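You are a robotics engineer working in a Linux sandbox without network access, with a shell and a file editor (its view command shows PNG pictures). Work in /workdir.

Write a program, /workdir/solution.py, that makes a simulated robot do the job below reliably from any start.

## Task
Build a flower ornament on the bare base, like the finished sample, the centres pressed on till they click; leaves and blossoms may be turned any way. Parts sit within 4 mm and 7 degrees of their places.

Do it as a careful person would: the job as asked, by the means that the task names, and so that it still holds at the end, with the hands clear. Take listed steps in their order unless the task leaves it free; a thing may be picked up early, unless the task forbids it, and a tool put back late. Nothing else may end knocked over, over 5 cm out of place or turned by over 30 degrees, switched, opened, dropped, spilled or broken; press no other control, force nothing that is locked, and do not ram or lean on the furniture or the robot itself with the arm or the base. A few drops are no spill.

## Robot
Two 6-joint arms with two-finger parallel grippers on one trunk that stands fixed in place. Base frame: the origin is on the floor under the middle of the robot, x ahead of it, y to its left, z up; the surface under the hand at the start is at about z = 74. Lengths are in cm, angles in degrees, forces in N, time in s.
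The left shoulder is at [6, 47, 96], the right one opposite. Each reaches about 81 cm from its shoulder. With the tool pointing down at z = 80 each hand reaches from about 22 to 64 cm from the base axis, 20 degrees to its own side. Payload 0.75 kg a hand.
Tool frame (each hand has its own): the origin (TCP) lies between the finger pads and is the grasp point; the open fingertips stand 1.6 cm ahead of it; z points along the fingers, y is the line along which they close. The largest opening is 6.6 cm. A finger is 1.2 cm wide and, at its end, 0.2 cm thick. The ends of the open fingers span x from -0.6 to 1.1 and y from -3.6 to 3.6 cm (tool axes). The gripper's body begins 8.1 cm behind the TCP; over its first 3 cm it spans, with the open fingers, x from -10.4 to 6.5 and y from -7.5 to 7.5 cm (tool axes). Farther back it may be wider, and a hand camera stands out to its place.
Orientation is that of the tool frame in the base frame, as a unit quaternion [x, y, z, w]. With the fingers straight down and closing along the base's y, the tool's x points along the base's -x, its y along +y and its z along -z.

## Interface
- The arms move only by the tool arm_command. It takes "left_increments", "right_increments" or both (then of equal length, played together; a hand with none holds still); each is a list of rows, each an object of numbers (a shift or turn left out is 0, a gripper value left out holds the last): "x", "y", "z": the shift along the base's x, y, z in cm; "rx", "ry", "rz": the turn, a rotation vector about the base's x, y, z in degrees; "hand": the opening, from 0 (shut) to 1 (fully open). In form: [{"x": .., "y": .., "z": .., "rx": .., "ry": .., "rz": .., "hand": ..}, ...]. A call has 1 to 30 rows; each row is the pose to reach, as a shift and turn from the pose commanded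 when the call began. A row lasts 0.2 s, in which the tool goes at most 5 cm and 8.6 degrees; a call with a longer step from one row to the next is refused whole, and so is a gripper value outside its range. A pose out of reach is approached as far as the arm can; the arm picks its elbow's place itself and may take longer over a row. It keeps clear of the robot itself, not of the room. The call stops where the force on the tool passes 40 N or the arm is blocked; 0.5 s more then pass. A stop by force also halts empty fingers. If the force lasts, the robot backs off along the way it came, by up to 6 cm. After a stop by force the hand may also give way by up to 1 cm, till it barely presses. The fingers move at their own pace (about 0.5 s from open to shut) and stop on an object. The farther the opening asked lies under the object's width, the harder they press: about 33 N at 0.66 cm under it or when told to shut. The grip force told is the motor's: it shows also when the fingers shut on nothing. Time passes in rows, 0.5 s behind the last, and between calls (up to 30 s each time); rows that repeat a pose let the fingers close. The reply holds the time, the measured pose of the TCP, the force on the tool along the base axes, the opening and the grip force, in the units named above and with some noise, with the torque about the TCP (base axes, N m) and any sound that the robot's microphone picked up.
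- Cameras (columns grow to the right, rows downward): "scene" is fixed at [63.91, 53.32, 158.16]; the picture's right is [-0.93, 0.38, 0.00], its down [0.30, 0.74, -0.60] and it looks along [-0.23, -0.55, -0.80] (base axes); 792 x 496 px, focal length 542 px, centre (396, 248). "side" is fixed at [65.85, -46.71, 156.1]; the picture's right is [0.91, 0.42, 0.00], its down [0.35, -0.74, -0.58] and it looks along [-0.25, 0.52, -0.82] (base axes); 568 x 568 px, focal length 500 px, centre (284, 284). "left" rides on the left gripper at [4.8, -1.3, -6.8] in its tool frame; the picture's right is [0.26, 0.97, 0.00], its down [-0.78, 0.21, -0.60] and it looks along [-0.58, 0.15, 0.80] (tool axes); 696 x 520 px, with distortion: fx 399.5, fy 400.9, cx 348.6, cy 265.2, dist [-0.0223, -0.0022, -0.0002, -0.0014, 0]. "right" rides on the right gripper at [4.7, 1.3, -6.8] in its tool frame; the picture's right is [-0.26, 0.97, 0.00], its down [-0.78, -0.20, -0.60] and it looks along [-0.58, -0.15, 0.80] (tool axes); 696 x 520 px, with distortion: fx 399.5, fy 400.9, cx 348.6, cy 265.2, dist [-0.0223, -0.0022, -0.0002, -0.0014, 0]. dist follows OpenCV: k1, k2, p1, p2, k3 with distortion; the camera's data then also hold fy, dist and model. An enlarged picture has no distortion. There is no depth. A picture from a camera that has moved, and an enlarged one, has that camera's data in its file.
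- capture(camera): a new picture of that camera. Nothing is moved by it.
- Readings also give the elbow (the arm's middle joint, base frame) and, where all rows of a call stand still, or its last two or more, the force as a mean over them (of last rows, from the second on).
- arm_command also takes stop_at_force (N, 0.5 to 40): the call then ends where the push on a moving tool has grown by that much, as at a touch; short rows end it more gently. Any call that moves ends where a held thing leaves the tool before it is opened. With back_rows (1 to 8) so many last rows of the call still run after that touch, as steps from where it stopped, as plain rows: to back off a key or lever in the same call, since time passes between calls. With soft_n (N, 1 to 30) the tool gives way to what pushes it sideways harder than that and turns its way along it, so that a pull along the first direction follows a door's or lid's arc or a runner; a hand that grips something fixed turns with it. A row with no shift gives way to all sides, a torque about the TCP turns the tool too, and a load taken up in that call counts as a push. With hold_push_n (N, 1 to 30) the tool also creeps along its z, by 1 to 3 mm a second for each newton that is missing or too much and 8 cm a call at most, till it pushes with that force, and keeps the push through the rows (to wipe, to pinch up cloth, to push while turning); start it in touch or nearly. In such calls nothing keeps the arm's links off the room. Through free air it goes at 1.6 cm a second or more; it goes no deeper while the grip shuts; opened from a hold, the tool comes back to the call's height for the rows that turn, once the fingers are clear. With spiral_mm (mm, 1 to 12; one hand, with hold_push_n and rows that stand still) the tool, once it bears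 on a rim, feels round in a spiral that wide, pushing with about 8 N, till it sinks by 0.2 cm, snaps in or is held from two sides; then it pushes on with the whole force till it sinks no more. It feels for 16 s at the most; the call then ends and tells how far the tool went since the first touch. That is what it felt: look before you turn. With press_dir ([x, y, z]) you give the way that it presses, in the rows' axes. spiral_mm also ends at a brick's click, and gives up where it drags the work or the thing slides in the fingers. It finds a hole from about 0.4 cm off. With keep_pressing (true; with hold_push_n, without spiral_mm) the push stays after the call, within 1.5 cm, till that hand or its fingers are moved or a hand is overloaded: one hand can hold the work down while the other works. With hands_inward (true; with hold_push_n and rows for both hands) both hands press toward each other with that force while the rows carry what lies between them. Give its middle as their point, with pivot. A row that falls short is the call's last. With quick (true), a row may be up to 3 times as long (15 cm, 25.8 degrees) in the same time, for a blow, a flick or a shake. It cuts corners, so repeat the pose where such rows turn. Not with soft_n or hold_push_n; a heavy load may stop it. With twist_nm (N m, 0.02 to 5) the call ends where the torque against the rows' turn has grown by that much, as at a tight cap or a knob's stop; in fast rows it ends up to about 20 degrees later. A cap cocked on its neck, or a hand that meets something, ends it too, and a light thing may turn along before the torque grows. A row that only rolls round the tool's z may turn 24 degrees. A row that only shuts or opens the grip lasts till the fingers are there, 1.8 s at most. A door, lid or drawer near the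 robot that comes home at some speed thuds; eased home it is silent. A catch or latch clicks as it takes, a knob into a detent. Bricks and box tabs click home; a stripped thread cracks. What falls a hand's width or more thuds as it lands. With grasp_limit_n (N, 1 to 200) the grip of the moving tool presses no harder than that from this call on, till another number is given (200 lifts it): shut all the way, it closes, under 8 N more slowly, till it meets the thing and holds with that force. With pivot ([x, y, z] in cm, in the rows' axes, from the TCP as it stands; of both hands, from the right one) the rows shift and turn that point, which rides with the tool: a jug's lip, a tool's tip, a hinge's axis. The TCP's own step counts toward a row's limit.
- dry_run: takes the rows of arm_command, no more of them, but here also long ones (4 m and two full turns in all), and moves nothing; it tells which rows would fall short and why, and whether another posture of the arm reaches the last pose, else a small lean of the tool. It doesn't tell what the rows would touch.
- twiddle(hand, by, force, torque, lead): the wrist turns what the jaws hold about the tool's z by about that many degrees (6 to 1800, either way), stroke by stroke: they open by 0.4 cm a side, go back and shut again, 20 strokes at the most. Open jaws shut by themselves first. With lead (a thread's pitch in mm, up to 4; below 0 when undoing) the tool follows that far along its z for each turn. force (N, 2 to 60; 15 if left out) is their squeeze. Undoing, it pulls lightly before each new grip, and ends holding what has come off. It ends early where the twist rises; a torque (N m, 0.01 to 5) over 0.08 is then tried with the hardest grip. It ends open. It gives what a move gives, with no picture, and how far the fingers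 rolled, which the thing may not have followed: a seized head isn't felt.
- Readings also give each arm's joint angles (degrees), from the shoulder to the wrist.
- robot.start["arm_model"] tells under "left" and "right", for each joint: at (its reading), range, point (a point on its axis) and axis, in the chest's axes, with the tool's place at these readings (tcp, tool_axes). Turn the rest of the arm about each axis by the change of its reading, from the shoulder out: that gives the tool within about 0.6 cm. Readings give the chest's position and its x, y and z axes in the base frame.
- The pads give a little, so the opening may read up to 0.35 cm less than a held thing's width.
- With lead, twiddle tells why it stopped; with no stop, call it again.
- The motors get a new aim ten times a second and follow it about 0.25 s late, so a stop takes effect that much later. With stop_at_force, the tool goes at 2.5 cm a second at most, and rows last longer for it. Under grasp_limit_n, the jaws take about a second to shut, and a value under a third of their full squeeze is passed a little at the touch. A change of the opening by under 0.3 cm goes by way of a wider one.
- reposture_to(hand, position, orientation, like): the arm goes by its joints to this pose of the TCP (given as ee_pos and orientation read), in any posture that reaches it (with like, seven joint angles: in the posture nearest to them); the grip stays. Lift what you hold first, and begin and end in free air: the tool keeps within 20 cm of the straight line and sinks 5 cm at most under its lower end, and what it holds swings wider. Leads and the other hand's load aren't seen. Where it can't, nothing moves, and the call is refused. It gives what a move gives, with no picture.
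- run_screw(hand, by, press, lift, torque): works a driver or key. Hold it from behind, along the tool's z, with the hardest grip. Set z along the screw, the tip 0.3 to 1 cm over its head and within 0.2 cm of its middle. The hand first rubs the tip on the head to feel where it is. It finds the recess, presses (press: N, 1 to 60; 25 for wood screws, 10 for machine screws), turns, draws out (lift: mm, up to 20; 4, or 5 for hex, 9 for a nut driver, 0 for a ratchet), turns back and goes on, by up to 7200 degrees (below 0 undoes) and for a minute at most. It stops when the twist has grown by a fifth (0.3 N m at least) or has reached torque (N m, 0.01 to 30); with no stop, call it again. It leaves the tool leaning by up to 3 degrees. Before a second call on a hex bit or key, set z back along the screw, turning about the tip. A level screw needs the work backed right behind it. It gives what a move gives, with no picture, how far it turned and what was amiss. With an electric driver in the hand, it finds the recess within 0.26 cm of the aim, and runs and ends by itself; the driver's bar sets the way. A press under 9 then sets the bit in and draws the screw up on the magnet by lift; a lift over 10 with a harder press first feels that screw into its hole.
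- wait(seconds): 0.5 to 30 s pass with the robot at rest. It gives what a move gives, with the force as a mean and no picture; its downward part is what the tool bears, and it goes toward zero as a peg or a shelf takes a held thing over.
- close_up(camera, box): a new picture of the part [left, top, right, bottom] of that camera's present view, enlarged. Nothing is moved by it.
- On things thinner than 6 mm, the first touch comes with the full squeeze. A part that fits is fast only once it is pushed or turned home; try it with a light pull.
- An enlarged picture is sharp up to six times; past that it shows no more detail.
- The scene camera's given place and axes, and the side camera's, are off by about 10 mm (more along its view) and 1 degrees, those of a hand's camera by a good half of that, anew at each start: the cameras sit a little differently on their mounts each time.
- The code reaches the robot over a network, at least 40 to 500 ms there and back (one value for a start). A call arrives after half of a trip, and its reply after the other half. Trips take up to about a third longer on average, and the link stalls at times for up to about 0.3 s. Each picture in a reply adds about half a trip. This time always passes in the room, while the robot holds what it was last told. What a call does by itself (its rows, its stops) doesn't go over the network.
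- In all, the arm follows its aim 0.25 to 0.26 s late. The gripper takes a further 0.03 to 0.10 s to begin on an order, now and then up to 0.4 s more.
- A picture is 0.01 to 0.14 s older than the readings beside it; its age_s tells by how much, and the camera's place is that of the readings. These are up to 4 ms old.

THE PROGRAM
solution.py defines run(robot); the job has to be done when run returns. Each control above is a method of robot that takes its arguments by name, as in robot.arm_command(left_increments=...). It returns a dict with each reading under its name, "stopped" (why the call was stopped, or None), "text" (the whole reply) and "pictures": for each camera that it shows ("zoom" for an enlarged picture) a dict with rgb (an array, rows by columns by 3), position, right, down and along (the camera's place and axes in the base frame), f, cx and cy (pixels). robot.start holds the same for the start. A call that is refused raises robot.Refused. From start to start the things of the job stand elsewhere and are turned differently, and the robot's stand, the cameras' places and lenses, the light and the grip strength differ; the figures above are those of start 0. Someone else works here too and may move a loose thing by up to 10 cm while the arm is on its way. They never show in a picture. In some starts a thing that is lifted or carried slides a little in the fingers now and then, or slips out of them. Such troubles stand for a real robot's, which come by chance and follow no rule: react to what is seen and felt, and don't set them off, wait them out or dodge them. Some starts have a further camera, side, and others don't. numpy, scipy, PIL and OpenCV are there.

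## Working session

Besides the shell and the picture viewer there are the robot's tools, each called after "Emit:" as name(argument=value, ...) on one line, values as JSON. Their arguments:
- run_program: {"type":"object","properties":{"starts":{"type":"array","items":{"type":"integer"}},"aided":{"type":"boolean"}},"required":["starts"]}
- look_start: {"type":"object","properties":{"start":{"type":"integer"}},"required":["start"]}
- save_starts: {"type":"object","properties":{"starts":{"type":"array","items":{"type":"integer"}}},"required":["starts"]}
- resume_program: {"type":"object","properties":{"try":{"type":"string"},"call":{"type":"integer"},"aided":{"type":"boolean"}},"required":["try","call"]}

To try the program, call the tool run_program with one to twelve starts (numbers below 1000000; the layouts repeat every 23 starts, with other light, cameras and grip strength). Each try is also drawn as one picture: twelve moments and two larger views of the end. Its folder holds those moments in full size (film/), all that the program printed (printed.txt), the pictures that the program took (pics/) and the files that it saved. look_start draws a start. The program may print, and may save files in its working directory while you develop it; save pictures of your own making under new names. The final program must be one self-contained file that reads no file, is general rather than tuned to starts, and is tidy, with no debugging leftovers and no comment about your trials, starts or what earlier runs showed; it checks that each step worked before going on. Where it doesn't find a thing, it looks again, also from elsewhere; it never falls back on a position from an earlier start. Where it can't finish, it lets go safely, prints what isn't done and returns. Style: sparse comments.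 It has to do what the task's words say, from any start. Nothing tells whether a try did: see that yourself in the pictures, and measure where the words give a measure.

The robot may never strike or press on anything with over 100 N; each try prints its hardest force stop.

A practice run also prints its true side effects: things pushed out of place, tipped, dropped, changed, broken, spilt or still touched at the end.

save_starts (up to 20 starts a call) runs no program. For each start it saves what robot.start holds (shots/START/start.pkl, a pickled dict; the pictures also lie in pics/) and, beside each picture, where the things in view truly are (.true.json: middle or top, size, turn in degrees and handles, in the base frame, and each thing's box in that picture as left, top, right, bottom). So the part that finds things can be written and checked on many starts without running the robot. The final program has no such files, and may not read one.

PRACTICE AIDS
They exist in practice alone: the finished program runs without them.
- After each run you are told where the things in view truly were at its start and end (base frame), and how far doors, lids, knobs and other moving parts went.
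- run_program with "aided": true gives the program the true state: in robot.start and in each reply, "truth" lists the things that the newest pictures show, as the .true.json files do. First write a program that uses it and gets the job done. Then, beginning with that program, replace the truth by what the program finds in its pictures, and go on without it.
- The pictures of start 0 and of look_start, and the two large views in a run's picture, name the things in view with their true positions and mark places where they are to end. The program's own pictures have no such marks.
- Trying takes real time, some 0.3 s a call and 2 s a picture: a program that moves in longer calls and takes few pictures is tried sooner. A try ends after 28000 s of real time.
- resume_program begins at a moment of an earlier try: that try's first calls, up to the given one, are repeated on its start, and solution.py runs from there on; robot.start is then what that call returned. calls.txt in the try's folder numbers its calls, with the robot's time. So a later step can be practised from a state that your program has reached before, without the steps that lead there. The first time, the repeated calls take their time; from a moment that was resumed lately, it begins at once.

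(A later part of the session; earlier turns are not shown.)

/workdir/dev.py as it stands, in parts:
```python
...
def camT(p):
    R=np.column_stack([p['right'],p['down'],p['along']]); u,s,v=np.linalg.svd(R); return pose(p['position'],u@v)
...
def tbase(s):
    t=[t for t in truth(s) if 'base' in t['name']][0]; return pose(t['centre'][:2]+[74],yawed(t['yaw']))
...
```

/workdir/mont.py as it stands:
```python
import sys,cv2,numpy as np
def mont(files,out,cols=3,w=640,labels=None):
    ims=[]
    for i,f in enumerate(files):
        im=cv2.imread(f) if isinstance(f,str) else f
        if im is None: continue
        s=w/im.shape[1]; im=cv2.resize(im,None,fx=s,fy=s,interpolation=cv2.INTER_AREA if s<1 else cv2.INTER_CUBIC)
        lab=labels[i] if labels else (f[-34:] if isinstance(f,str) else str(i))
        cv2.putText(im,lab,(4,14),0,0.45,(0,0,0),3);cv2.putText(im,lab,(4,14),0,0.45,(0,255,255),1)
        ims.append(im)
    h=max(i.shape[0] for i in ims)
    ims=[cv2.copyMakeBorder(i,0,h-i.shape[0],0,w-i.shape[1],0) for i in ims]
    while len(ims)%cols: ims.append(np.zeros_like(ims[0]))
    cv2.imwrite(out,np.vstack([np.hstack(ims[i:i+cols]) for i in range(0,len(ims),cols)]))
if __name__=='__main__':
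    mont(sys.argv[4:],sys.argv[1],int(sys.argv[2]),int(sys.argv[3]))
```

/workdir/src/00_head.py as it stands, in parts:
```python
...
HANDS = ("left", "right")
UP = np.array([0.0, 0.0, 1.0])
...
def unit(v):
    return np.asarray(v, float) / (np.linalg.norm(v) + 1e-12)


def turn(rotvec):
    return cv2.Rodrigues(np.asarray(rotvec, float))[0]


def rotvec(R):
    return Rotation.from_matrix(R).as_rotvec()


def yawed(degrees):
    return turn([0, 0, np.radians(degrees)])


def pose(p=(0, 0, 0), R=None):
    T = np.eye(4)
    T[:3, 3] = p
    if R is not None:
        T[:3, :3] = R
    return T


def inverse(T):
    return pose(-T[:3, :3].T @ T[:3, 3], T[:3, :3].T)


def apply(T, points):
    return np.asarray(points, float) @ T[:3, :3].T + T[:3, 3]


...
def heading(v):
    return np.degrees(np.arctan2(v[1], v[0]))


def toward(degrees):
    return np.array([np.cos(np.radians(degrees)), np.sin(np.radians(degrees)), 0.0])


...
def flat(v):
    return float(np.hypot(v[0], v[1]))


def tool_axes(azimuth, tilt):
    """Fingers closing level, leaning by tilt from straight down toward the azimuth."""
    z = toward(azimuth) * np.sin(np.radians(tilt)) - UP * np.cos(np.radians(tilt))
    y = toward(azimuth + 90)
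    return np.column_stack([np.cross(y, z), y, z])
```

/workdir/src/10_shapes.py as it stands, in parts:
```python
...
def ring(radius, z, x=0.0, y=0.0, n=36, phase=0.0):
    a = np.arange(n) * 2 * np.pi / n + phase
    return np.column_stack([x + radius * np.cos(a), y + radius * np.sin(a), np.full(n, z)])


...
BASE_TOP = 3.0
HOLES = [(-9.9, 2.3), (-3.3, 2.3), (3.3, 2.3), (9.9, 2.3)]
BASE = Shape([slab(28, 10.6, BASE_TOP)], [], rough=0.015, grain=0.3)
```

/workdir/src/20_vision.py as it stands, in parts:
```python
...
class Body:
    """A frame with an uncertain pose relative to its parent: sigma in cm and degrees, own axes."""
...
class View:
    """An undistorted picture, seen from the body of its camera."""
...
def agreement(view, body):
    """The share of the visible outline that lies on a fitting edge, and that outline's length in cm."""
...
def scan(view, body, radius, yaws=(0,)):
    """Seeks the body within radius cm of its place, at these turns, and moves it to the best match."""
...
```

View /workdir/v/a.png

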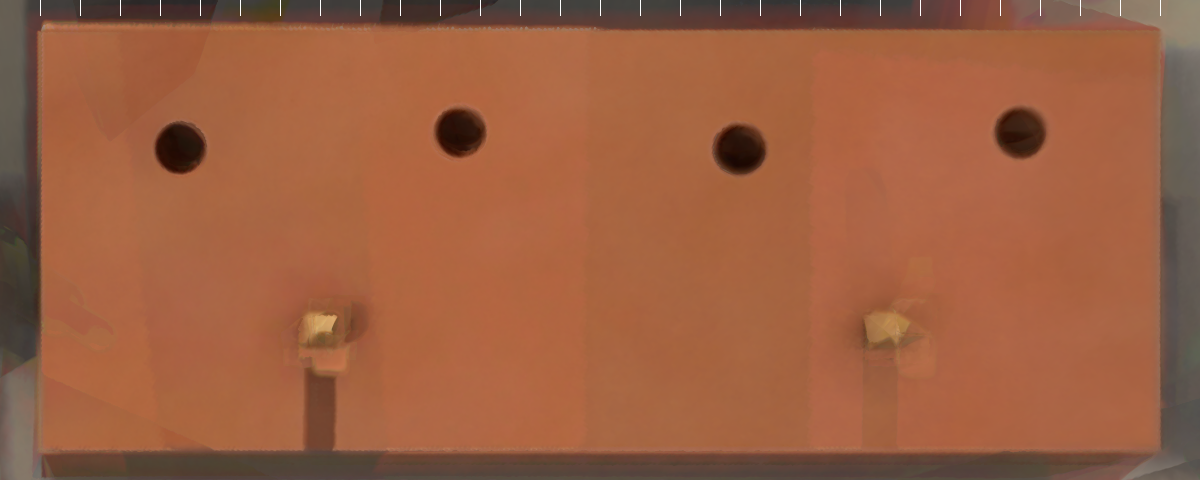

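```bash
cd /workdir; python3 - <<'E'
s=open('src/10_shapes.py').read()
s=s.replace("[(-9.9, 2.3), (-3.3, 2.3), (3.3, 2.3), (9.9, 2.3)]","[(-10.5, 2.3), (-3.5, 2.7), (3.5, 2.3), (10.5, 2.7)]").replace("BASE_TOP)], [],","BASE_TOP)], [(ring(0.64, BASE_TOP, x, y), 1) for x, y in HOLES],")
open('src/10_shapes.py','w').write(s)
E
cat > src/30_arm.py <<'E'


# ---------------------------------------------------------------- arm kinematics

class Kinematics:
    """Joints in radians: waist, shoulder, elbow, forearm roll, wrist pitch, wrist roll."""

    def __init__(self, model, chest):
        real = [i for i, (low, high) in enumerate(model["range"]) if high > low]
        self.real = real
        self.limits = np.radians(model["range"])[real]
        at, point = np.radians(model["at"])[real], np.array(model["point"])[real] + chest
        self.side = float(np.sign(model["axis"][0][2]))
        self.shoulder = point[1]
        upper, fore = point[2] - point[1], point[4] - point[2]
        self.upper, self.fore = np.linalg.norm(upper), np.linalg.norm(fore)
        self.hand = np.linalg.norm(np.array(model["tcp"]) + chest - point[4])
        self.kink = np.arctan2(upper @ toward(np.degrees(self.side * at[0])), upper[2]) - at[1]

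    def frames(self, q):
        """The tool's pose, and a point on each joint's axis with that axis."""
        R = turn([0, 0, self.side * q[0]])
        pitch = R[:, 1]
        elbow = self.shoulder + self.upper * (R @ [np.sin(q[1] + self.kink), 0, np.cos(q[1] + self.kink)])
        R = R @ turn([0, q[1] + q[2] - np.pi / 2, 0])
        wrist, along = elbow + self.fore * R[:, 0], R[:, 0]
        R = R @ turn([self.side * q[3], 0, 0])
        bend = R[:, 1]
        R = R @ turn([0, q[4], 0]) @ turn([self.side * q[5], 0, 0])
        tool = pose(wrist + self.hand * R[:, 0], np.column_stack([-R[:, 2], R[:, 1], R[:, 0]]))
        points = np.array([self.shoulder, self.shoulder, elbow, wrist, wrist, wrist])
        return tool, points, np.array([self.side * UP, pitch, pitch, self.side * along, bend, self.side * R[:, 0]])

    def forward(self, q):
        return self.frames(q)[0]

    def jacobian(self, q):
        tool, points, axes = self.frames(q)
        return np.vstack([np.cross(axes, tool[:3, 3] - points).T, axes.T])

    def solve(self, T):
        """Joints for a tool pose, elbow up and wrist bent down; None where it is out of reach."""
        w = T[:3, 3] - self.hand * T[:3, 2] - self.shoulder
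        far = np.linalg.norm(w)
        if not 8 < far < self.upper + self.fore - 0.3:
            return None
        lift = np.arccos((self.upper ** 2 + far ** 2 - self.fore ** 2) / (2 * self.upper * far))
        inner = np.arccos((self.upper ** 2 + self.fore ** 2 - far ** 2) / (2 * self.upper * self.fore))
        waist, shoulder = np.arctan2(w[1], w[0]), np.arctan2(flat(w), w[2]) - lift - self.kink
        elbow = np.pi - inner + self.kink
        M = (turn([0, 0, waist]) @ turn([0, shoulder + elbow - np.pi / 2, 0])).T @ np.column_stack([T[:3, 2], T[:3, 1], -T[:3, 0]])
        return np.array([self.side * waist, shoulder, elbow, self.side * np.arctan2(M[1, 0], -M[2, 0]),
                         np.arccos(np.clip(M[0, 0], -1, 1)), self.side * np.arctan2(M[0, 1], M[0, 2])])
E
cat > t3.py <<'E'
from dev import *
out=[]
for s in (0,4,9,12):
  L=pickle.load(open(f'runs/006_start{s}/log.pkl','rb')); S=L[0][1]
  K={h:Kinematics(S['arm_model'][h],np.array([0,0,96.])) for h in HANDS}
  print(s,[(round(k.upper,3),round(k.fore,3),round(k.hand,3),round(np.degrees(k.kink),2)) for k in K.values()],S['chest position'])
  for tag,r in [x for x in L if x[0][-1]=='zoom' and x[0][0]=='pose']:
    h=tag[1]; st=r['state']; q=np.radians(st[h+'_joint angles'])[K[h].real]; Tr=pose(st[h+'_ee_pos'],Rotation.from_quat(st[h+'_orientation']).as_matrix())
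    D=inverse(K[h].forward(q))@Tr
    p=r['pictures']['zoom']; M=inverse(Tr)@camT(p)
    best=None
    for sg in ([1,1,1,4,4,4],[.3,.3,.3,3,3,3]):
        cam=Body(camT(p),sg); v=View(p,cam,np.ones(3)); b=Body(tbase(s),shape=BASE,colour='clay')
        sc=scan(v,b,4); fit([(v,b)],(1.2,.8,.8,.5,.3)); cam.sigma=np.array([2,2,2,.1,.1,.1]); fit([(v,b)],(.5,.3,.15,.08,.05)); a,l=agreement(v,b)
        if best is None or a>best[0]: best=(a,l,cam.local.copy())
    a,l,C=best; E=inverse(Tr)@C@inverse(M)
    if s in (0,9): print(h[0],np.degrees(q).round(),'fk',D[:3,3],np.degrees(rotvec(D[:3,:3])).round(1),'%.2f'%a,'E',E[:3,3],np.degrees(rotvec(E[:3,:3])).round(1))
    out.append(dict(s=s,h=h,q=q,Tr=Tr,Cr=camT(p),C=C,a=a,l=l,st=st,model=S['arm_model'][h]))
pickle.dump(out,open('pnp.pkl','wb'))
E
time python3 t3.py
```

```text
0 [(np.float64(30.588), np.float64(30.008), np.float64(19.966), np.float64(11.22)), (np.float64(30.59), np.float64(29.997), np.float64(19.975), np.float64(11.23))] [-0.01, -0.0, 96.0]
l [44. 36. 62.  3. 64. -9.] fk [ 0.02 -0.04  0.07] [0. 0. 0.] 0.93 E [ 0.52  0.34 -0.68] [-2.1  1.   1.8]
l [ 54.  40.  54. -14.  72.  48.] fk [-0.04  0.01 -0.02] [ 0.  -0.1 -0.1] 1.00 E [ 0.56  0.27 -0.95] [-1.7 -1.8  1.3]
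l [46. 39. 52.  2. 92. 14.] fk [-0.02  0.03  0.01] [-0.   0.  -0.1] 0.75 E [ 0.64  0.33 -0.67] [-3.3 -0.6  0.4]
l [ 54.  41.  50. -14.  75.  50.] fk [-0.02 -0.01 -0.02] [ 0.1 -0.1 -0. ] 1.00 E [ 0.61  0.26 -0.92] [-1.7 -2.   1.1]
l [48. 37. 58. -0. 69.  1.] fk [ 0.01 -0.02  0.07] [ 0.2  0.  -0.1] 0.94 E [ 0.55  0.33 -0.74] [-2.4  0.4  1.6]
l [ 38.   9. 106.  21.  32. -28.] fk [0.03 0.03 0.02] [ 0.  0. -0.] 1.00 E [ 0.73 -0.04 -0.51] [-0.6  1.3  3. ]
l [ 44. -16. 136.   9.  13. -13.] fk [-0.02 -0.02  0.02] [ 0.  -0.1 -0.2] 0.97 E [ 0.67 -0.12 -0.6 ] [0.2 0.7 3.1]
l [50. 25. 80. -7. 52. 24.] fk [-0.04  0.03 -0.02] [-0.  -0.1 -0.1] 0.95 E [ 0.57  0.22 -0.77] [-1.9 -0.6  2.3]
l [ 40.  37.  58.  13.  68. -46.] fk [0.01 0.03 0.02] [ 0.  -0.1 -0.1] 1.00 E [ 0.59  0.35 -0.55] [-1.2  2.2  1.6]
l [46. 40. 49. -1. 95. 24.] fk [-0.01  0.04  0.03] [ 0.1 -0.  -0.1] 0.74 E [ 0.68  0.29 -0.74] [-3.1 -1.1  0.3]
l [47. 41. 50.  1. 86. -6.] fk [0.   0.02 0.03] [-0.1 -0.1 -0. ] 0.93 E [ 0.5   0.41 -0.79] [-2.9  0.8  0.8]
l [ 36.  14. 100.  28.  39. -61.] fk [-0.02  0.03 -0.01] [-0.1  0.  -0. ] 1.00 E [ 0.56 -0.   -0.43] [0.1 1.8 2.8]
l [ 36.  26.  78.  19.  54. -57.] fk [-0.    0.01 -0.02] [-0.1 -0.1 -0. ] 1.00 E [ 0.51  0.2  -0.64] [-0.3  2.5  2.1]
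l [ 45.  41.  49.   4.  84. -44.] fk [ 0.01  0.03 -0.01] [ 0.  -0.1 -0.1] 1.00 E [ 0.53  0.48 -0.77] [-1.6  2.3  0.9]
l [46. 40. 48. -1. 97.  7.] fk [0.02 0.   0.05] [-0.  -0.1 -0.1] 0.79 E [ 0.6   0.32 -0.74] [-3.3 -0.2  0.1]
l [ 47.  34.  64.   1.  62. -12.] fk [ 0.01  0.03 -0.02] [-0.   0.  -0.1] 0.95 E [ 0.52  0.39 -0.7 ] [-1.9  1.   1.9]
r [ 35.  24. 107.  70.  20. -81.] fk [-0.01 -0.03  0.  ] [ 0.  -0.   0.1] 0.97 E [ 1.05  0.37 -0.99] [ 2.2 -0.8 -2.9]
r [ 43.  36.  64.   4.  62. -13.] fk [-0.01  0.05  0.02] [ 0.1 -0.1  0.1] 0.91 E [ 0.53  0.77 -0.81] [ 1.6 -2.8 -2.5]
r [44. 40. 49.  0. 85.  7.] fk [-0.02  0.    0.  ] [-0.  -0.1  0. ] 0.86 E [ 0.96  0.89 -0.62] [ 1.3 -3.7 -2.1]
r [45. 43. 53. -0. 82. 22.] fk [-0.03 -0.03  0.02] [-0.  -0.   0.1] 0.77 E [ 0.91  0.71 -0.59] [ 0.4 -3.6 -2.1]
r [48. 43. 52. -2. 79.  6.] fk [-0.02  0.01  0.02] [ 0.1 -0.   0. ] 0.85 E [ 0.81  0.85 -0.62] [ 1.4 -3.5 -2.2]
r [ 62.  28.  91. -44.  41.  61.] fk [ 0.05 -0.01  0.05] [0.1 0.  0.1] 0.96 E [ 0.57  1.28 -1.28] [-1.2 -1.8 -2.3]
r [ 58.  34.  77. -31.  49.  72.] fk [-0.05  0.02 -0.03] [-0.1 -0.1  0.1] 0.98 E [ 1.22  0.76 -1.23] [-1.8 -2.3 -2.6]
r [43. 40. 51.  4. 75. -5.] fk [-0.06  0.07 -0.01] [-0. -0.  0.] 0.91 E [ 0.84  0.98 -0.74] [ 1.9 -3.3 -2.4]
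r [ 62.  25.  91. -38.  45.  65.] fk [0.05 0.01 0.02] [ 0.1  0.  -0. ] 0.96 E [ 0.85  1.12 -1.28] [-1.4 -2.  -2.4]
r [ 47.  38.  48.   1.  90. -10.] fk [ 0.   -0.01 -0.03] [ 0.1 -0.1  0.1] 0.95 E [ 0.81  1.16 -0.38] [ 2.5 -3.3 -2.1]
r [ 25.  28.  93.  54.  45. -89.] fk [ 0.01 -0.   -0.02] [-0.1 -0.1  0.1] 0.98 E [ 0.89  0.58 -0.75] [ 2.3 -0.2 -2.9]
r [  41.   18.  119.  126.    8. -128.] fk [-0.   -0.01 -0.01] [ 0.  -0.1  0.1] 0.97 E [ 1.52  0.32 -1.12] [ 1.3  0.6 -2.8]
r [  41.   18.  118.  114.    7. -117.] fk [ 0.04 -0.01  0.02] [0.  0.1 0.1] 0.97 E [ 1.41  0.27 -1.1 ] [ 1.6  0.2 -2.8]
r [  41.   18.  117.  101.    6. -104.] fk [0.04 0.   0.03] [-0.1  0.1 -0.1] 0.97 E [ 1.27  0.23 -1.08] [ 1.8 -0.2 -2.9]
r [ 41.  18. 116.  90.   7. -94.] fk [-0.03  0.    0.01] [ 0.  -0.1 -0.1] 0.99 E [ 1.21  0.2  -1.07] [ 1.9 -0.6 -2.9]
r [ 40.  15. 109.  25.  21. -27.] fk [-0.01  0.    0.02] [-0.  -0.1 -0. ] 0.97 E [ 0.7   0.62 -1.01] [ 1.4 -2.6 -2.9]
4 [(np.float64(30.583), np.float64(29.995), np.float64(19.975), np.float64(11.22)), (np.float64(30.58), np.float64(30.0), np.float64(19.974), np.float64(11.22))] [0.0, -0.01, 96.0]
9 [(np.float64(30.587), np.float64(30.007), np.float64(19.975), np.float64(11.22)), (np.float64(30.588), np.float64(29.997), np.float64(19.975), np.float64(11.23))] [-0.01, 0.01, 96.01]
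l [ 64.  29.  76. -24.  56.  50.] fk [0.01 0.03 0.02] [-0.1 -0.  -0. ] 0.97 E [ 0.61 -0.04 -0.7 ] [ 1.8  0.2 -1.4]
l [54. 38. 57. -4. 65.  6.] fk [ 0.01  0.03 -0.01] [ 0.  -0.  -0.1] 1.00 E [ 0.29 -0.01 -0.72] [ 1.5 -1.  -1.2]
l [ 54.  -8. 130. -14.  15.  19.] fk [-0.02  0.03 -0.02] [-0.  -0.1 -0.1] 0.93 E [ 0.4   0.08 -0.9 ] [ 0.6 -0.9 -1.8]
l [ 56.  -6. 127. -20.  16.  12.] fk [-0.04  0.03 -0.03] [-0.  -0.2 -0.1] 0.94 E [ 0.35 -0.05 -0.86] [ 0.5 -0.9 -1.8]
l [51. 40. 51. -0. 91. -1.] fk [0.01 0.05 0.03] [-0.1  0.  -0.1] 0.96 E [ 0.22 -0.13 -0.61] [ 1.7 -1.  -0.7]
l [52. 40. 51. -0. 90.  8.] fk [-0.02 -0.01  0.01] [ 0.1 -0.   0. ] 0.84 E [ 0.29 -0.18 -0.6 ] [ 1.7 -0.9 -0.8]
l [ 59.  40.  51. -11.  76.  36.] fk [0.   0.06 0.04] [-0.   0.1 -0. ] 0.92 E [ 0.63 -0.12 -0.66] [ 1.9 -0.3 -1. ]
l [ 45.  42.  49.  12.  73. -48.] fk [-0.03 -0.02  0.04] [-0. -0. -0.] 1.00 E [ 0.14  0.19 -0.72] [-0.  -1.7 -1.1]
l [ 69.  -8. 130. -55.  28.  80.] fk [0.05 0.02 0.02] [-0.1  0.1 -0. ] 1.00 E [ 0.64  0.07 -0.85] [ 1.5  0.9 -1.9]
l [ 86.  -4. 127. -62.  45.  96.] fk [0.02 0.05 0.02] [-0.1 -0.1 -0.1] 1.00 E [ 0.68  0.28 -0.8 ] [ 1.4  1.9 -1.7]
l [ 48.  42.  48.   4.  84. -23.] fk [-0.01 -0.01  0.06] [-0.  -0.1  0. ] 1.00 E [ 0.11  0.02 -0.67] [ 1.1 -1.5 -0.9]
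l [ 41.  25.  83.  21.  48. -47.] fk [0.   0.05 0.01] [-0. -0. -0.] 1.00 E [ 0.12  0.35 -0.84] [-0.2 -1.3 -1.6]
l [ 51.  37.  51.  -0.  91. -25.] fk [-0.   -0.06  0.02] [-0.  0.  0.] 0.99 E [ 0.11 -0.06 -0.65] [ 1.  -1.5 -0.7]
l [51. 40. 49. -1. 90. 22.] fk [-0.03  0.06 -0.04] [-0.1 -0.1 -0.1] 0.77 E [ 0.45 -0.16 -0.59] [ 1.9 -0.6 -0.8]
l [ 52.  10. 107.   1.  27.  -7.] fk [ 0.02 -0.01  0.02] [ 0.  -0.1 -0. ] 1.00 E [ 0.28  0.12 -0.83] [ 0.3 -1.1 -1.8]
l [47. 40. 52.  5. 75. -9.] fk [ 0.   -0.04 -0.01] [-0.   0.  -0.1] 0.92 E [ 0.18  0.01 -0.74] [ 1.3 -1.3 -1. ]
r [ 60.  22.  83. -22.  60.  45.] fk [-0.01  0.    0.04] [ 0.1 -0.   0.1] 0.87 E [ 0.02 -1.02  1.02] [0.4 3.4 5.6]
r [ 36.  26.  87.  20.  48. -44.] fk [-0.03  0.02 -0.02] [ 0.1 -0.2 -0. ] 0.92 E [-0.23 -0.34  0.11] [-3.4  0.5  6.2]
r [42. 34. 68.  1. 65. -0.] fk [-0.03 -0.04 -0.02] [-0.  -0.1  0.2] 0.82 E [-0.03 -0.48  0.48] [-2.6  2.3  5.2]
r [ 72.  20. 111. -68.  45. 105.] fk [-0.05 -0.02 -0.  ] [-0.1 -0.1  0. ] 1.00 E [-0.67 -2.03  1.36] [3.7 1.3 6. ]
r [  48.   16.  121. -111.    2.  103.] fk [ 0.01  0.01 -0.02] [ 0.1 -0.   0.1] 0.94 E [-0.59 -2.31  0.67] [ 3.1 -0.4  6.8]
r [  48.   16.  121. -111.    2.  103.] fk [-0.05  0.01 -0.01] [ 0.1 -0.1 -0. ] 0.95 E [-0.58 -2.31  0.67] [ 3.1 -0.4  6.8]
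r [  48.   15.  121. -111.    1.  103.] fk [ 0.07 -0.01  0.01] [0.1 0.  0.1] 0.95 E [-0.6  -2.32  0.68] [ 3.1 -0.5  6.8]
r [  48.   15.  121. -111.    1.  103.] fk [ 0.02 -0.04 -0.  ] [ 0.  -0.1  0. ] 0.95 E [-0.59 -2.32  0.67] [ 3.1 -0.5  6.8]
r [  48.   15.  121. -111.    1.  103.] fk [-0.03 -0.04 -0.01] [ 0.  -0.1  0. ] 0.95 E [-0.62 -2.32  0.67] [ 3.1 -0.5  6.9]
r [  47.   15.  121. -111.    1.  103.] fk [-0.01  0.03 -0.01] [-0.  -0.1  0.1] 0.96 E [-0.62 -2.32  0.67] [ 3.1 -0.5  6.9]
r [  47.   15.  121. -111.    1.  103.] fk [0.03 0.02 0.02] [-0.   0.   0.1] 0.95 E [-0.57 -2.33  0.68] [ 3.1 -0.5  6.8]
r [  47.   15.  121. -111.    1.  103.] fk [-0.    0.    0.01] [-0.1 -0.1  0.1] 0.95 E [-0.58 -2.32  0.67] [ 3.1 -0.5  6.8]
r [  47.   15.  121. -111.    1.  103.] fk [-0.03 -0.02 -0.01] [-0.1 -0.1 -0. ] 0.96 E [-0.58 -2.33  0.67] [ 3.1 -0.5  6.8]
r [ 65.  10. 119. -62.  33.  88.] fk [-0.03  0.03 -0.01] [-0.1 -0.1  0. ] 0.54 E [ 4.96  0.71 -0.36] [ 6.7 -8.7  4.1]
r [45. 38. 45.  1. 99. -4.] fk [-0.04 -0.07  0.  ] [ 0.1 -0.1  0.1] 0.93 E [ 0.06 -0.24  0.43] [-3.   2.3  3.6]
r [ 52.  25.  78. -12.  63.  43.] fk [-0.04 -0.01 -0.02] [-0.  -0.1  0.2] 0.89 E [-0.22 -0.87  0.84] [-0.   3.4  5.5]
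12 [(np.float64(30.586), np.float64(30.001), np.float64(19.975), np.float64(11.23)), (np.float64(30.586), np.float64(29.996), np.float64(19.975), np.float64(11.23))] [-0.0, -0.0, 96.01]
real	0m25.660s
user	0m24.935s
sys	0m0.892s
```

```bash
cd /workdir; cat > t4.py <<'E'
from dev import *
out=pickle.load(open('pnp.pkl','rb'))
def grav(K,q):
    T,P,A=K.frames(q); m=[(0.8,(P[1]+P[2])/2,1),(0.75,(P[2]+P[3])/2,2),(0.9,P[3]+0.45*(T[:3,3]-P[3]),5)]
    return np.array([sum(mm*9.8*np.cross((p-P[j])/100,-UP)@A[j] for mm,p,k in m if k>=j) for j in range(6)])
for s in (0,4,9,12):
  O=[o for o in out if o['s']==s and o['a']>0.7]
  K={h:Kinematics([o for o in O if o['h']==h][0]['model'],np.array([0,0,96.])) for h in HANDS}
  for o in O:
    k=K[o['h']]; q=k.solve(o['Tr']); o['qq']=q if abs(o['q'][4])>0.2 else o['q']; o['g']=grav(k,o['qq']); o['M']=inverse(k.forward(o['qq']))@o['Cr']
  B=tbase(s)
  for usec in (0,1):
    def res(x,full=False):
        W=B@pose([x[0],x[1],0],yawed(x[2]))@inverse(B); r=[]
        for o in O:
            y=x[3:21] if o['h']=='left' else x[21:39]
            C=K[o['h']].forward(o['qq']+np.radians(y[:6]+usec*y[12:18]*o['g']))@o['M']@pose(y[6:9],turn(np.radians(y[9:12])))
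            Cm=W@o['C']; Pb=apply(inverse(Cm),B[:3,3]+[0,0,3])
            r.append(np.r_[apply(C,Pb)-apply(Cm,Pb),np.degrees(rotvec(C[:3,:3]@Cm[:3,:3].T))])
        if full: return np.array(r)
        return np.r_[(np.array(r)/[.05,.05,.05,.2,.2,.2]).ravel(),x/np.r_[.04,.04,.3,np.tile([3]*6+[.5]*3+[.7]*3+[1]*6,2)]]
    S=least_squares(res,np.zeros(39),loss='soft_l1'); x=S.x; r=res(x,True)
    print(s,usec,'base',x[:3],'rms',np.sqrt((r**2).mean(0)),'med',np.median(np.abs(r),0))
    for y in (x[3:21],x[21:39]): print('   dq',y[:6],'mount',y[6:12],'c',y[12:])
E
python3 t4.py
```

```text
0 0 base [-0.6   0.21  0.34] rms [0.03 0.04 0.05 0.11 0.36 0.14] med [0.03 0.02 0.03 0.08 0.15 0.06]
   dq [ 0.64 -0.04  0.16 -3.05  0.39  0.36] mount [ 0.65  0.09 -0.94  0.03 -0.03 -0.12] c [-0. -0. -0. -0. -0. -0.]
   dq [ 0.93 -0.16  0.21 -0.82 -2.05 -1.44] mount [ 0.15 -0.35 -0.94 -1.   -0.14 -0.21] c [0. 0. 0. 0. 0. 0.]
0 1 base [-0.22  0.07  0.08] rms [0.04 0.05 0.05 0.13 0.35 0.15] med [0.02 0.02 0.02 0.07 0.15 0.06]
   dq [ 0.93  0.23  1.12 -3.02  0.48  0.37] mount [ 0.62  0.06 -0.91  0.01  0.02 -0.09] c [ 0.    0.   -0.39  0.23  0.62  0.  ]
   dq [ 0.83 -1.14  0.27 -0.88 -2.19 -1.29] mount [ 0.13 -0.51 -0.93 -1.08 -0.15 -0.2 ] c [-0.    0.04  0.22  0.34 -0.14  0.  ]
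4 0 base [0.25 0.06 0.  ] rms [0.06 0.09 0.11 0.17 0.24 0.11] med [0.02 0.02 0.02 0.05 0.06 0.05]
   dq [-0.54 -0.3   0.45  2.31 -0.85  0.93] mount [-0.35 -0.39 -0.12 -0.24  0.01 -0.01] c [-0. -0. -0.  0. -0. -0.]
   dq [ 1.24  0.52 -0.23 -3.84 -0.07  3.78] mount [-0.03 -0.35  0.89 -0.7  -0.73 -0.24] c [0. 0. 0. 0. 0. 0.]
4 1 base [0.03 0.02 0.1 ] rms [0.05 0.09 0.12 0.13 0.24 0.1 ] med [0.02 0.02 0.02 0.05 0.07 0.03]
   dq [-0.63 -1.25  0.29  2.26 -0.99  0.96] mount [-0.35 -0.46 -0.03 -0.24 -0.01 -0.02] c [ 0.    0.05  0.22  0.46  0.04 -0.  ]
   dq [ 1.41  0.69 -0.29 -3.87 -0.08  3.85] mount [ 0.01 -0.33  0.96 -0.69 -0.75 -0.23] c [-0.   -0.01 -0.02  0.33  0.22  0.  ]
9 0 base [ 0.29 -0.02 -0.52] rms [0.02 0.02 0.03 0.11 0.2  0.05] med [0.01 0.01 0.02 0.05 0.08 0.04]
   dq [-0.05 -0.24  0.44  1.44 -1.41  0.08] mount [ 0.38  0.18 -0.68  0.2  -0.12 -0.15] c [ 0.  0. -0. -0.  0.  0.]
   dq [-1.86  0.01 -0.05  3.04  2.43  2.74] mount [ 0.24  0.06  0.71 -0.01  0.11  0.21] c [0. 0. 0. 0. 0. 0.]
9 1 base [ 0.03 -0.01 -0.46] rms [0.03 0.02 0.03 0.1  0.19 0.05] med [0.01 0.01 0.01 0.04 0.05 0.03]
   dq [-0.16 -1.08  2.05  1.4  -1.48  0.04] mount [ 0.42  0.09 -0.65  0.18 -0.16 -0.18] c [-0.    0.06 -0.31  0.22  0.28 -0.  ]
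   dq [-1.64  0.92 -0.57  2.98  2.52  2.92] mount [ 0.28  0.19  0.72 -0.02  0.13  0.23] c [ 0.   -0.08  0.06  0.14 -0.25  0.  ]
12 0 base [ 0.02 -0.14  0.34] rms [0.03 0.02 0.04 0.13 0.35 0.1 ] med [0.02 0.01 0.02 0.11 0.11 0.06]
   dq [-0.73  0.04  0.1   1.8   0.   -0.99] mount [ 0.07 -0.03 -0.65 -0.93  0.14  0.17] c [-0.  0.  0.  0.  0.  0.]
   dq [-0.9  -0.21  0.44  2.18 -0.78 -2.69] mount [ 0.18 -1.07  0.91 -0.3  -0.32 -0.48] c [0. 0. 0. 0. 0. 0.]
12 1 base [ 0.01 -0.01  0.34] rms [0.03 0.02 0.03 0.11 0.36 0.11] med [0.01 0.01 0.03 0.08 0.12 0.06]
   dq [-0.65 -0.35 -0.04  1.8  -0.01 -0.9 ] mount [ 0.02 -0.03 -0.6  -0.97  0.15  0.18] c [ 0.    0.02  0.11  0.39 -0.15 -0.  ]
   dq [-0.83 -0.79  0.74  2.2  -0.84 -2.64] mount [ 0.2  -1.12  0.92 -0.34 -0.36 -0.52] c [-0.    0.05 -0.02  0.07  0.01  0.  ]
```

```bash
cd /workdir; cat > t5.py <<'E'
from dev import *
L=pickle.load(open('runs/005_start0/log.pkl','rb'))
ims=[]
for t,r in L:
    if t[0] in('fingers1.0','fingers0.5'):
        p=r['pictures']['zoom']; print({k:v for k,v in p.items() if k!='rgb'})
        im=(255*(p['rgb']/255.)**0.55).astype(np.uint8)[...,::-1].copy()
        im=cv2.resize(im,None,fx=2,fy=2,interpolation=cv2.INTER_CUBIC)[260:]
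        for x in range(0,696,50):
            cv2.line(im,(2*x,0),(2*x,12),(0,0,255)); cv2.putText(im,str(x),(2*x+2,24),0,.45,(0,0,255))
            for y in range(150,517,50): cv2.circle(im,(2*x,2*y-260),1,(0,0,255),-1)
        for y in range(150,517,50): cv2.putText(im,str(y),(4,2*y-260),0,.45,(0,0,255))
        ims.append(im)
cv2.imwrite('v/a.png',np.vstack(ims))
E
python3 t5.py
```

```text
{'position': array([ 38.45,  12.88, 104.74]), 'right': array([ 0.57,  0.8 , -0.2 ]), 'down': array([0.17, 0.12, 0.98]), 'along': array([ 0.8 , -0.59, -0.07]), 'f': 385.0, 'cx': 346.8, 'cy': 263.6, 'age_s': 0.051}
{'position': array([ 38.43,  12.82, 104.77]), 'right': array([ 0.57,  0.8 , -0.2 ]), 'down': array([0.17, 0.12, 0.98]), 'along': array([ 0.8 , -0.59, -0.07]), 'f': 385.0, 'cx': 346.8, 'cy': 263.6, 'age_s': 0.029}
```

View /workdir/v/a.png

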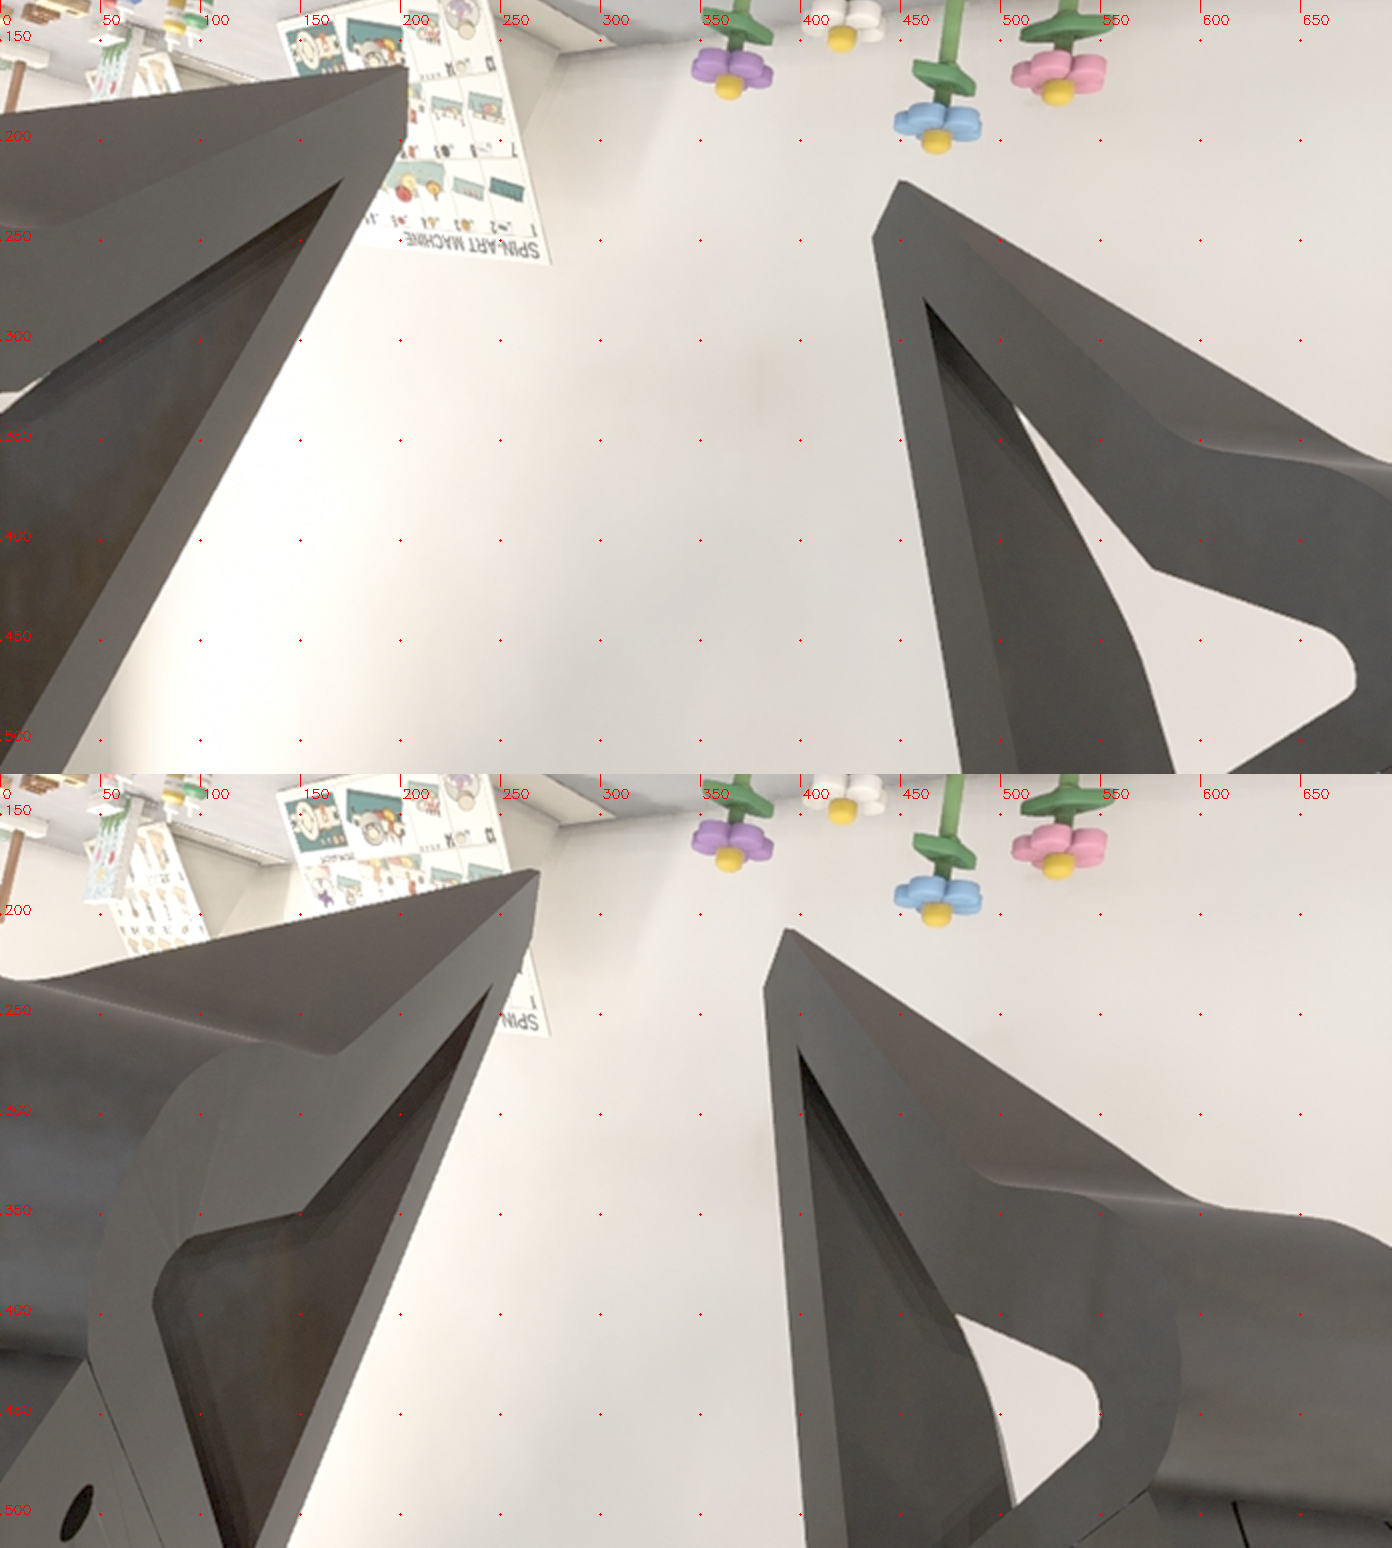

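```bash
cd /workdir; cat > t6.py <<'E'
from dev import *
out=pickle.load(open('pnp.pkl','rb'))
for s in (0,4,9,12):
  for h in HANDS:
    M=np.mean([inverse(o['Tr'])@o['Cr'] for o in out if o['s']==s and o['h']==h],0); print(s,h,np.round(M[:3],3).tolist())
M=np.mean([inverse(o['Tr'])@o['Cr'] for o in out if o['s']==0 and o['h']=='left'],0)@pose([.62,.06,-.91],turn(np.radians([0,0,-.1])))
def tri(obs):
    A=[];b=[]
    for (u,v),sg,o in obs:
        d=unit(M[:3,:3]@[(u-346.8)/385,(v-263.6)/385,1]); Pm=np.eye(3)-np.outer(d,d); A.append(Pm); b.append(Pm@(M[:3,3]-[0,sg*o/2,0]))
    x=np.linalg.lstsq(np.vstack(A),np.concatenate(b),rcond=None); return x[0],np.sqrt(x[1])
def pl(u,v,y):
    d=M[:3,:3]@[(u-346.8)/385,(v-263.6)/385,1]; return M[:3,3]+d*(y-M[1,3])/d[1]
print('A',tri([((203.5,164),-1,6.62),((449.5,220),1,6.62),((269.5,179),-1,3.27),((392,207.5),1,3.27)]))
print('B',tri([((203,198),-1,6.62),((436,249),1,6.62),((266,212),-1,3.27),((381.5,237),1,3.27)]))
print('apex',tri([((171,220),-1,6.62),((462,279),1,6.62),((246,235),-1,3.27),((399,266),1,3.27)]))
print('knee',tri([((576,414),1,6.62),((151,349),-1,3.27),((477.5,400),1,3.27)]))
print('low',pl(31,516,-3.31),pl(481,516,3.31),pl(143,516,-1.63),pl(403,516,1.63))
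print('near knee',pl(590,350,3.31),pl(495,334,1.63),pl(165,271,-1.63),'bulge',pl(560,348,1.63),pl(591,420,1.63),pl(100,275,-1.63),pl(52,340,-1.63),pl(45,422,-1.63))
E
python3 t6.py
```

```text
0 left [[0.256, -0.776, -0.577, 4.774], [0.967, 0.205, 0.153, -1.268], [-0.0, -0.596, 0.803, -6.787]]
0 right [[-0.256, -0.775, -0.577, 4.7], [0.967, -0.206, -0.153, 1.247], [-0.0, -0.597, 0.802, -6.67]]
4 left [[0.257, -0.776, -0.576, 4.754], [0.966, 0.205, 0.154, -1.243], [-0.002, -0.596, 0.803, -6.78]]
4 right [[-0.255, -0.775, -0.578, 4.765], [0.967, -0.206, -0.151, 1.149], [-0.002, -0.597, 0.802, -6.718]]
9 left [[0.256, -0.776, -0.577, 4.768], [0.967, 0.206, 0.151, -1.251], [0.002, -0.597, 0.803, -6.788]]
9 right [[-0.257, -0.777, -0.575, 4.733], [0.966, -0.206, -0.154, 1.207], [0.001, -0.595, 0.803, -6.701]]
12 left [[0.258, -0.775, -0.577, 4.738], [0.966, 0.206, 0.154, -1.273], [-0.0, -0.598, 0.802, -6.777]]
12 right [[-0.254, -0.776, -0.577, 4.846], [0.967, -0.204, -0.152, 1.34], [0.0, -0.596, 0.803, -6.752]]
A (array([0.92, 0.  , 1.65]), array([0.07]))
B (array([-0.08,  0.03,  1.68]), array([0.05]))
apex (array([ 0.62, -0.02, -0.59]), array([0.15]))
knee (array([ 2.09, -0.23, -4.99]), array([0.24]))
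low [-1.05 -3.31 -5.5 ] [-1.13  3.31 -4.85] [ 0.85 -1.63 -6.02] [-0.51  1.63 -5.23]
near knee [ 2.43  3.31 -4.16] [ 2.74  1.63 -4.56] [ 3.43 -1.63 -5.35] bulge [ 3.41  1.63 -5.33] [ 3.33  1.63 -5.95] [ 4.03 -1.63 -6.13] [ 3.99 -1.63 -6.51] [ 3.65 -1.63 -6.66]
```

```bash
cd /workdir; cat > explore4.py <<'E'

import pickle
def run(robot):
    S=robot.start; rng=np.random.default_rng(1)
    K={h:Kinematics(S['arm_model'][h],np.array(S['chest position'])) for h in HANDS}
    rd=lambda r,h: pose(r[h+'_ee_pos'],Rotation.from_quat(r[h+'_orientation']).as_matrix())
    cmd={h:rd(S,h) for h in HANDS}; log=[]; pics=[('start',S)]; st={'last':S}
    def play(h,qs,tag,hand=None):
        rows=[]
        for q in qs:
            T=K[h].forward(q); r=dict(zip(('x','y','z','rx','ry','rz'),map(float,np.r_[T[:3,3]-cmd[h][:3,3],np.degrees(rotvec(T[:3,:3]@cmd[h][:3,:3].T))])))
            if hand is not None: r['hand']=hand
            rows.append(r)
        r=robot.arm_command(**{h+'_increments':rows}); cmd[h]=T; st['last']=r
        log.append(dict(h=h,qs=np.array(qs),tag=tag,r=dict(r)))
    def go(h,T,hand=None,hold=1):
        q0=K[h].solve(cmd[h]); q1=K[h].solve(T)
        if q1 is None or q1[4]<0.2: return False
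        n=2
        while n<29:
            Ts=[K[h].forward(q0+(q1-q0)*i/n) for i in range(n+1)]
            if all(np.linalg.norm(a[:3,3]-b[:3,3])<3.5 and np.linalg.norm(rotvec(a[:3,:3]@b[:3,:3].T))<0.125 for a,b in zip(Ts,Ts[1:])): break
            n+=1
        play(h,[q0+(q1-q0)*i/n for i in range(1,n+1)]+[q1]*hold,'go',hand); return True
    def rad(h,p): return heading(np.array(p)-K[h].shoulder)
    def park(h): p=[26,30*-K[h].side,104]; go(h,pose(p,tool_axes(rad(h,p),20)),1)
    def shot(h,tag,box=(0,0,696,520)):
        r=robot.close_up(camera=h,box=[int(b) for b in box]); pics.append((tag,h,r['pictures']['zoom'],dict(st['last']))); return r['pictures']['zoom']
    tr=S['truth']; b=np.array([t for t in tr if 'base' in t['name']][0]['centre'])
    for h in HANDS: park(h)
    for h in HANDS:
        for i in range(10):
            for tries in range(50):
                t=rng.uniform(-5,40); az=rad(h,b)+rng.uniform(-35,35); R=tool_axes(az,t)@yawed(rng.uniform(-15,15))
                el=np.radians(np.clip(90-t-26,28,80)); dist=max(rng.uniform(24,34),(22 if h=='left' else 14)/np.sin(el))
                p=np.array([b[0],b[1],77])+dist*(UP*np.sin(el)-toward(az)*np.cos(el))-R@[4.8,0,-6.8]
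                q=K[h].solve(pose(p,R))
                if q is not None and q[4]>0.35 and abs(q[3])<1.3 and q[2]>0.7 and (h=='right' or p[2]>95): break
            go(h,pose(p,R),[1,.7,.45,1,.2][i%5],3); shot(h,'pose')
        for p,t in (([50,-3*K[h].side,97],35),([34,-14*K[h].side,97],20)):
            go(h,pose(p,tool_axes(rad(h,p),t)),1); q=K[h].solve(cmd[h]); q0=q.copy()
            if h=='left' and t==20: continue
            for i in range(36):
                s=rng.choice([-1,1],6)
                if i%4==0: q=q0+np.radians(s*rng.uniform(1.5,2.2,6)); play(h,[(q+K[h].solve(cmd[h]))/2,q],'big')
                elif i%4==1: q=q+np.radians(s*rng.uniform(0.1,1.5,6)); play(h,[q],'one')
                elif i%4==2: play(h,[q]*3,'wait')
                else:
                    a=q+np.radians(s*1.5); q=q+np.radians(s*1.0); play(h,[a]*int(rng.integers(1,5))+[q],'back')
        park(h)
    for t in tr:
        P=np.array(t['centre']); h='left' if P[1]>0 else 'right'
        if 'base' in t['name'] or 'stem' in t['name'] or np.linalg.norm((P-K[h].shoulder)[:2])>56: continue
        near=min(np.linalg.norm((P-u['centre'])[:2]) for u in tr if 'stem' in u['name'])
        for tilt,z in ((-15,94 if near<16 else 84),(22,79)):
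            if z<90 and near<(16 if tilt<0 else 25): continue
            az=rad(h,P); R=tool_axes(az,tilt); el=np.radians(min(90-tilt-22,90)); hz=z+6.8*np.cos(np.radians(tilt))-4.8*np.sin(np.radians(tilt))-75
            p=np.array([P[0],P[1],75])+hz*(UP-toward(az)/np.tan(el))-R@[4.8,0,-6.8]
            if K[h].solve(pose(p,R)) is None or p[0]<22 or not go(h,pose([p[0],p[1],97],R)): continue
            go(h,pose(p,R),hold=3); c=shot(h,'wide')
            d=P-c['position']; u=np.array([c['cx'],c['cy']])+c['f']*np.array([d@c['right'],d@c['down']])/(d@c['along']); s=c['f']*(max(t['size'])/2+1.8)/(d@c['along'])
            try: shot(h,(t['name'],t['centre'],t['yaw']),[max(0,u[0]-s),max(0,u[1]-s),min(696,u[0]+s),min(520,u[1]+s)])
            except robot.Refused as e: pass
            go(h,pose([p[0],p[1],97],R))
        park(h)
    pickle.dump((log,pics),open('log.pkl','wb'))
E
cat src/00_head.py src/30_arm.py explore4.py > solution.py
```

```text
(no output)
```

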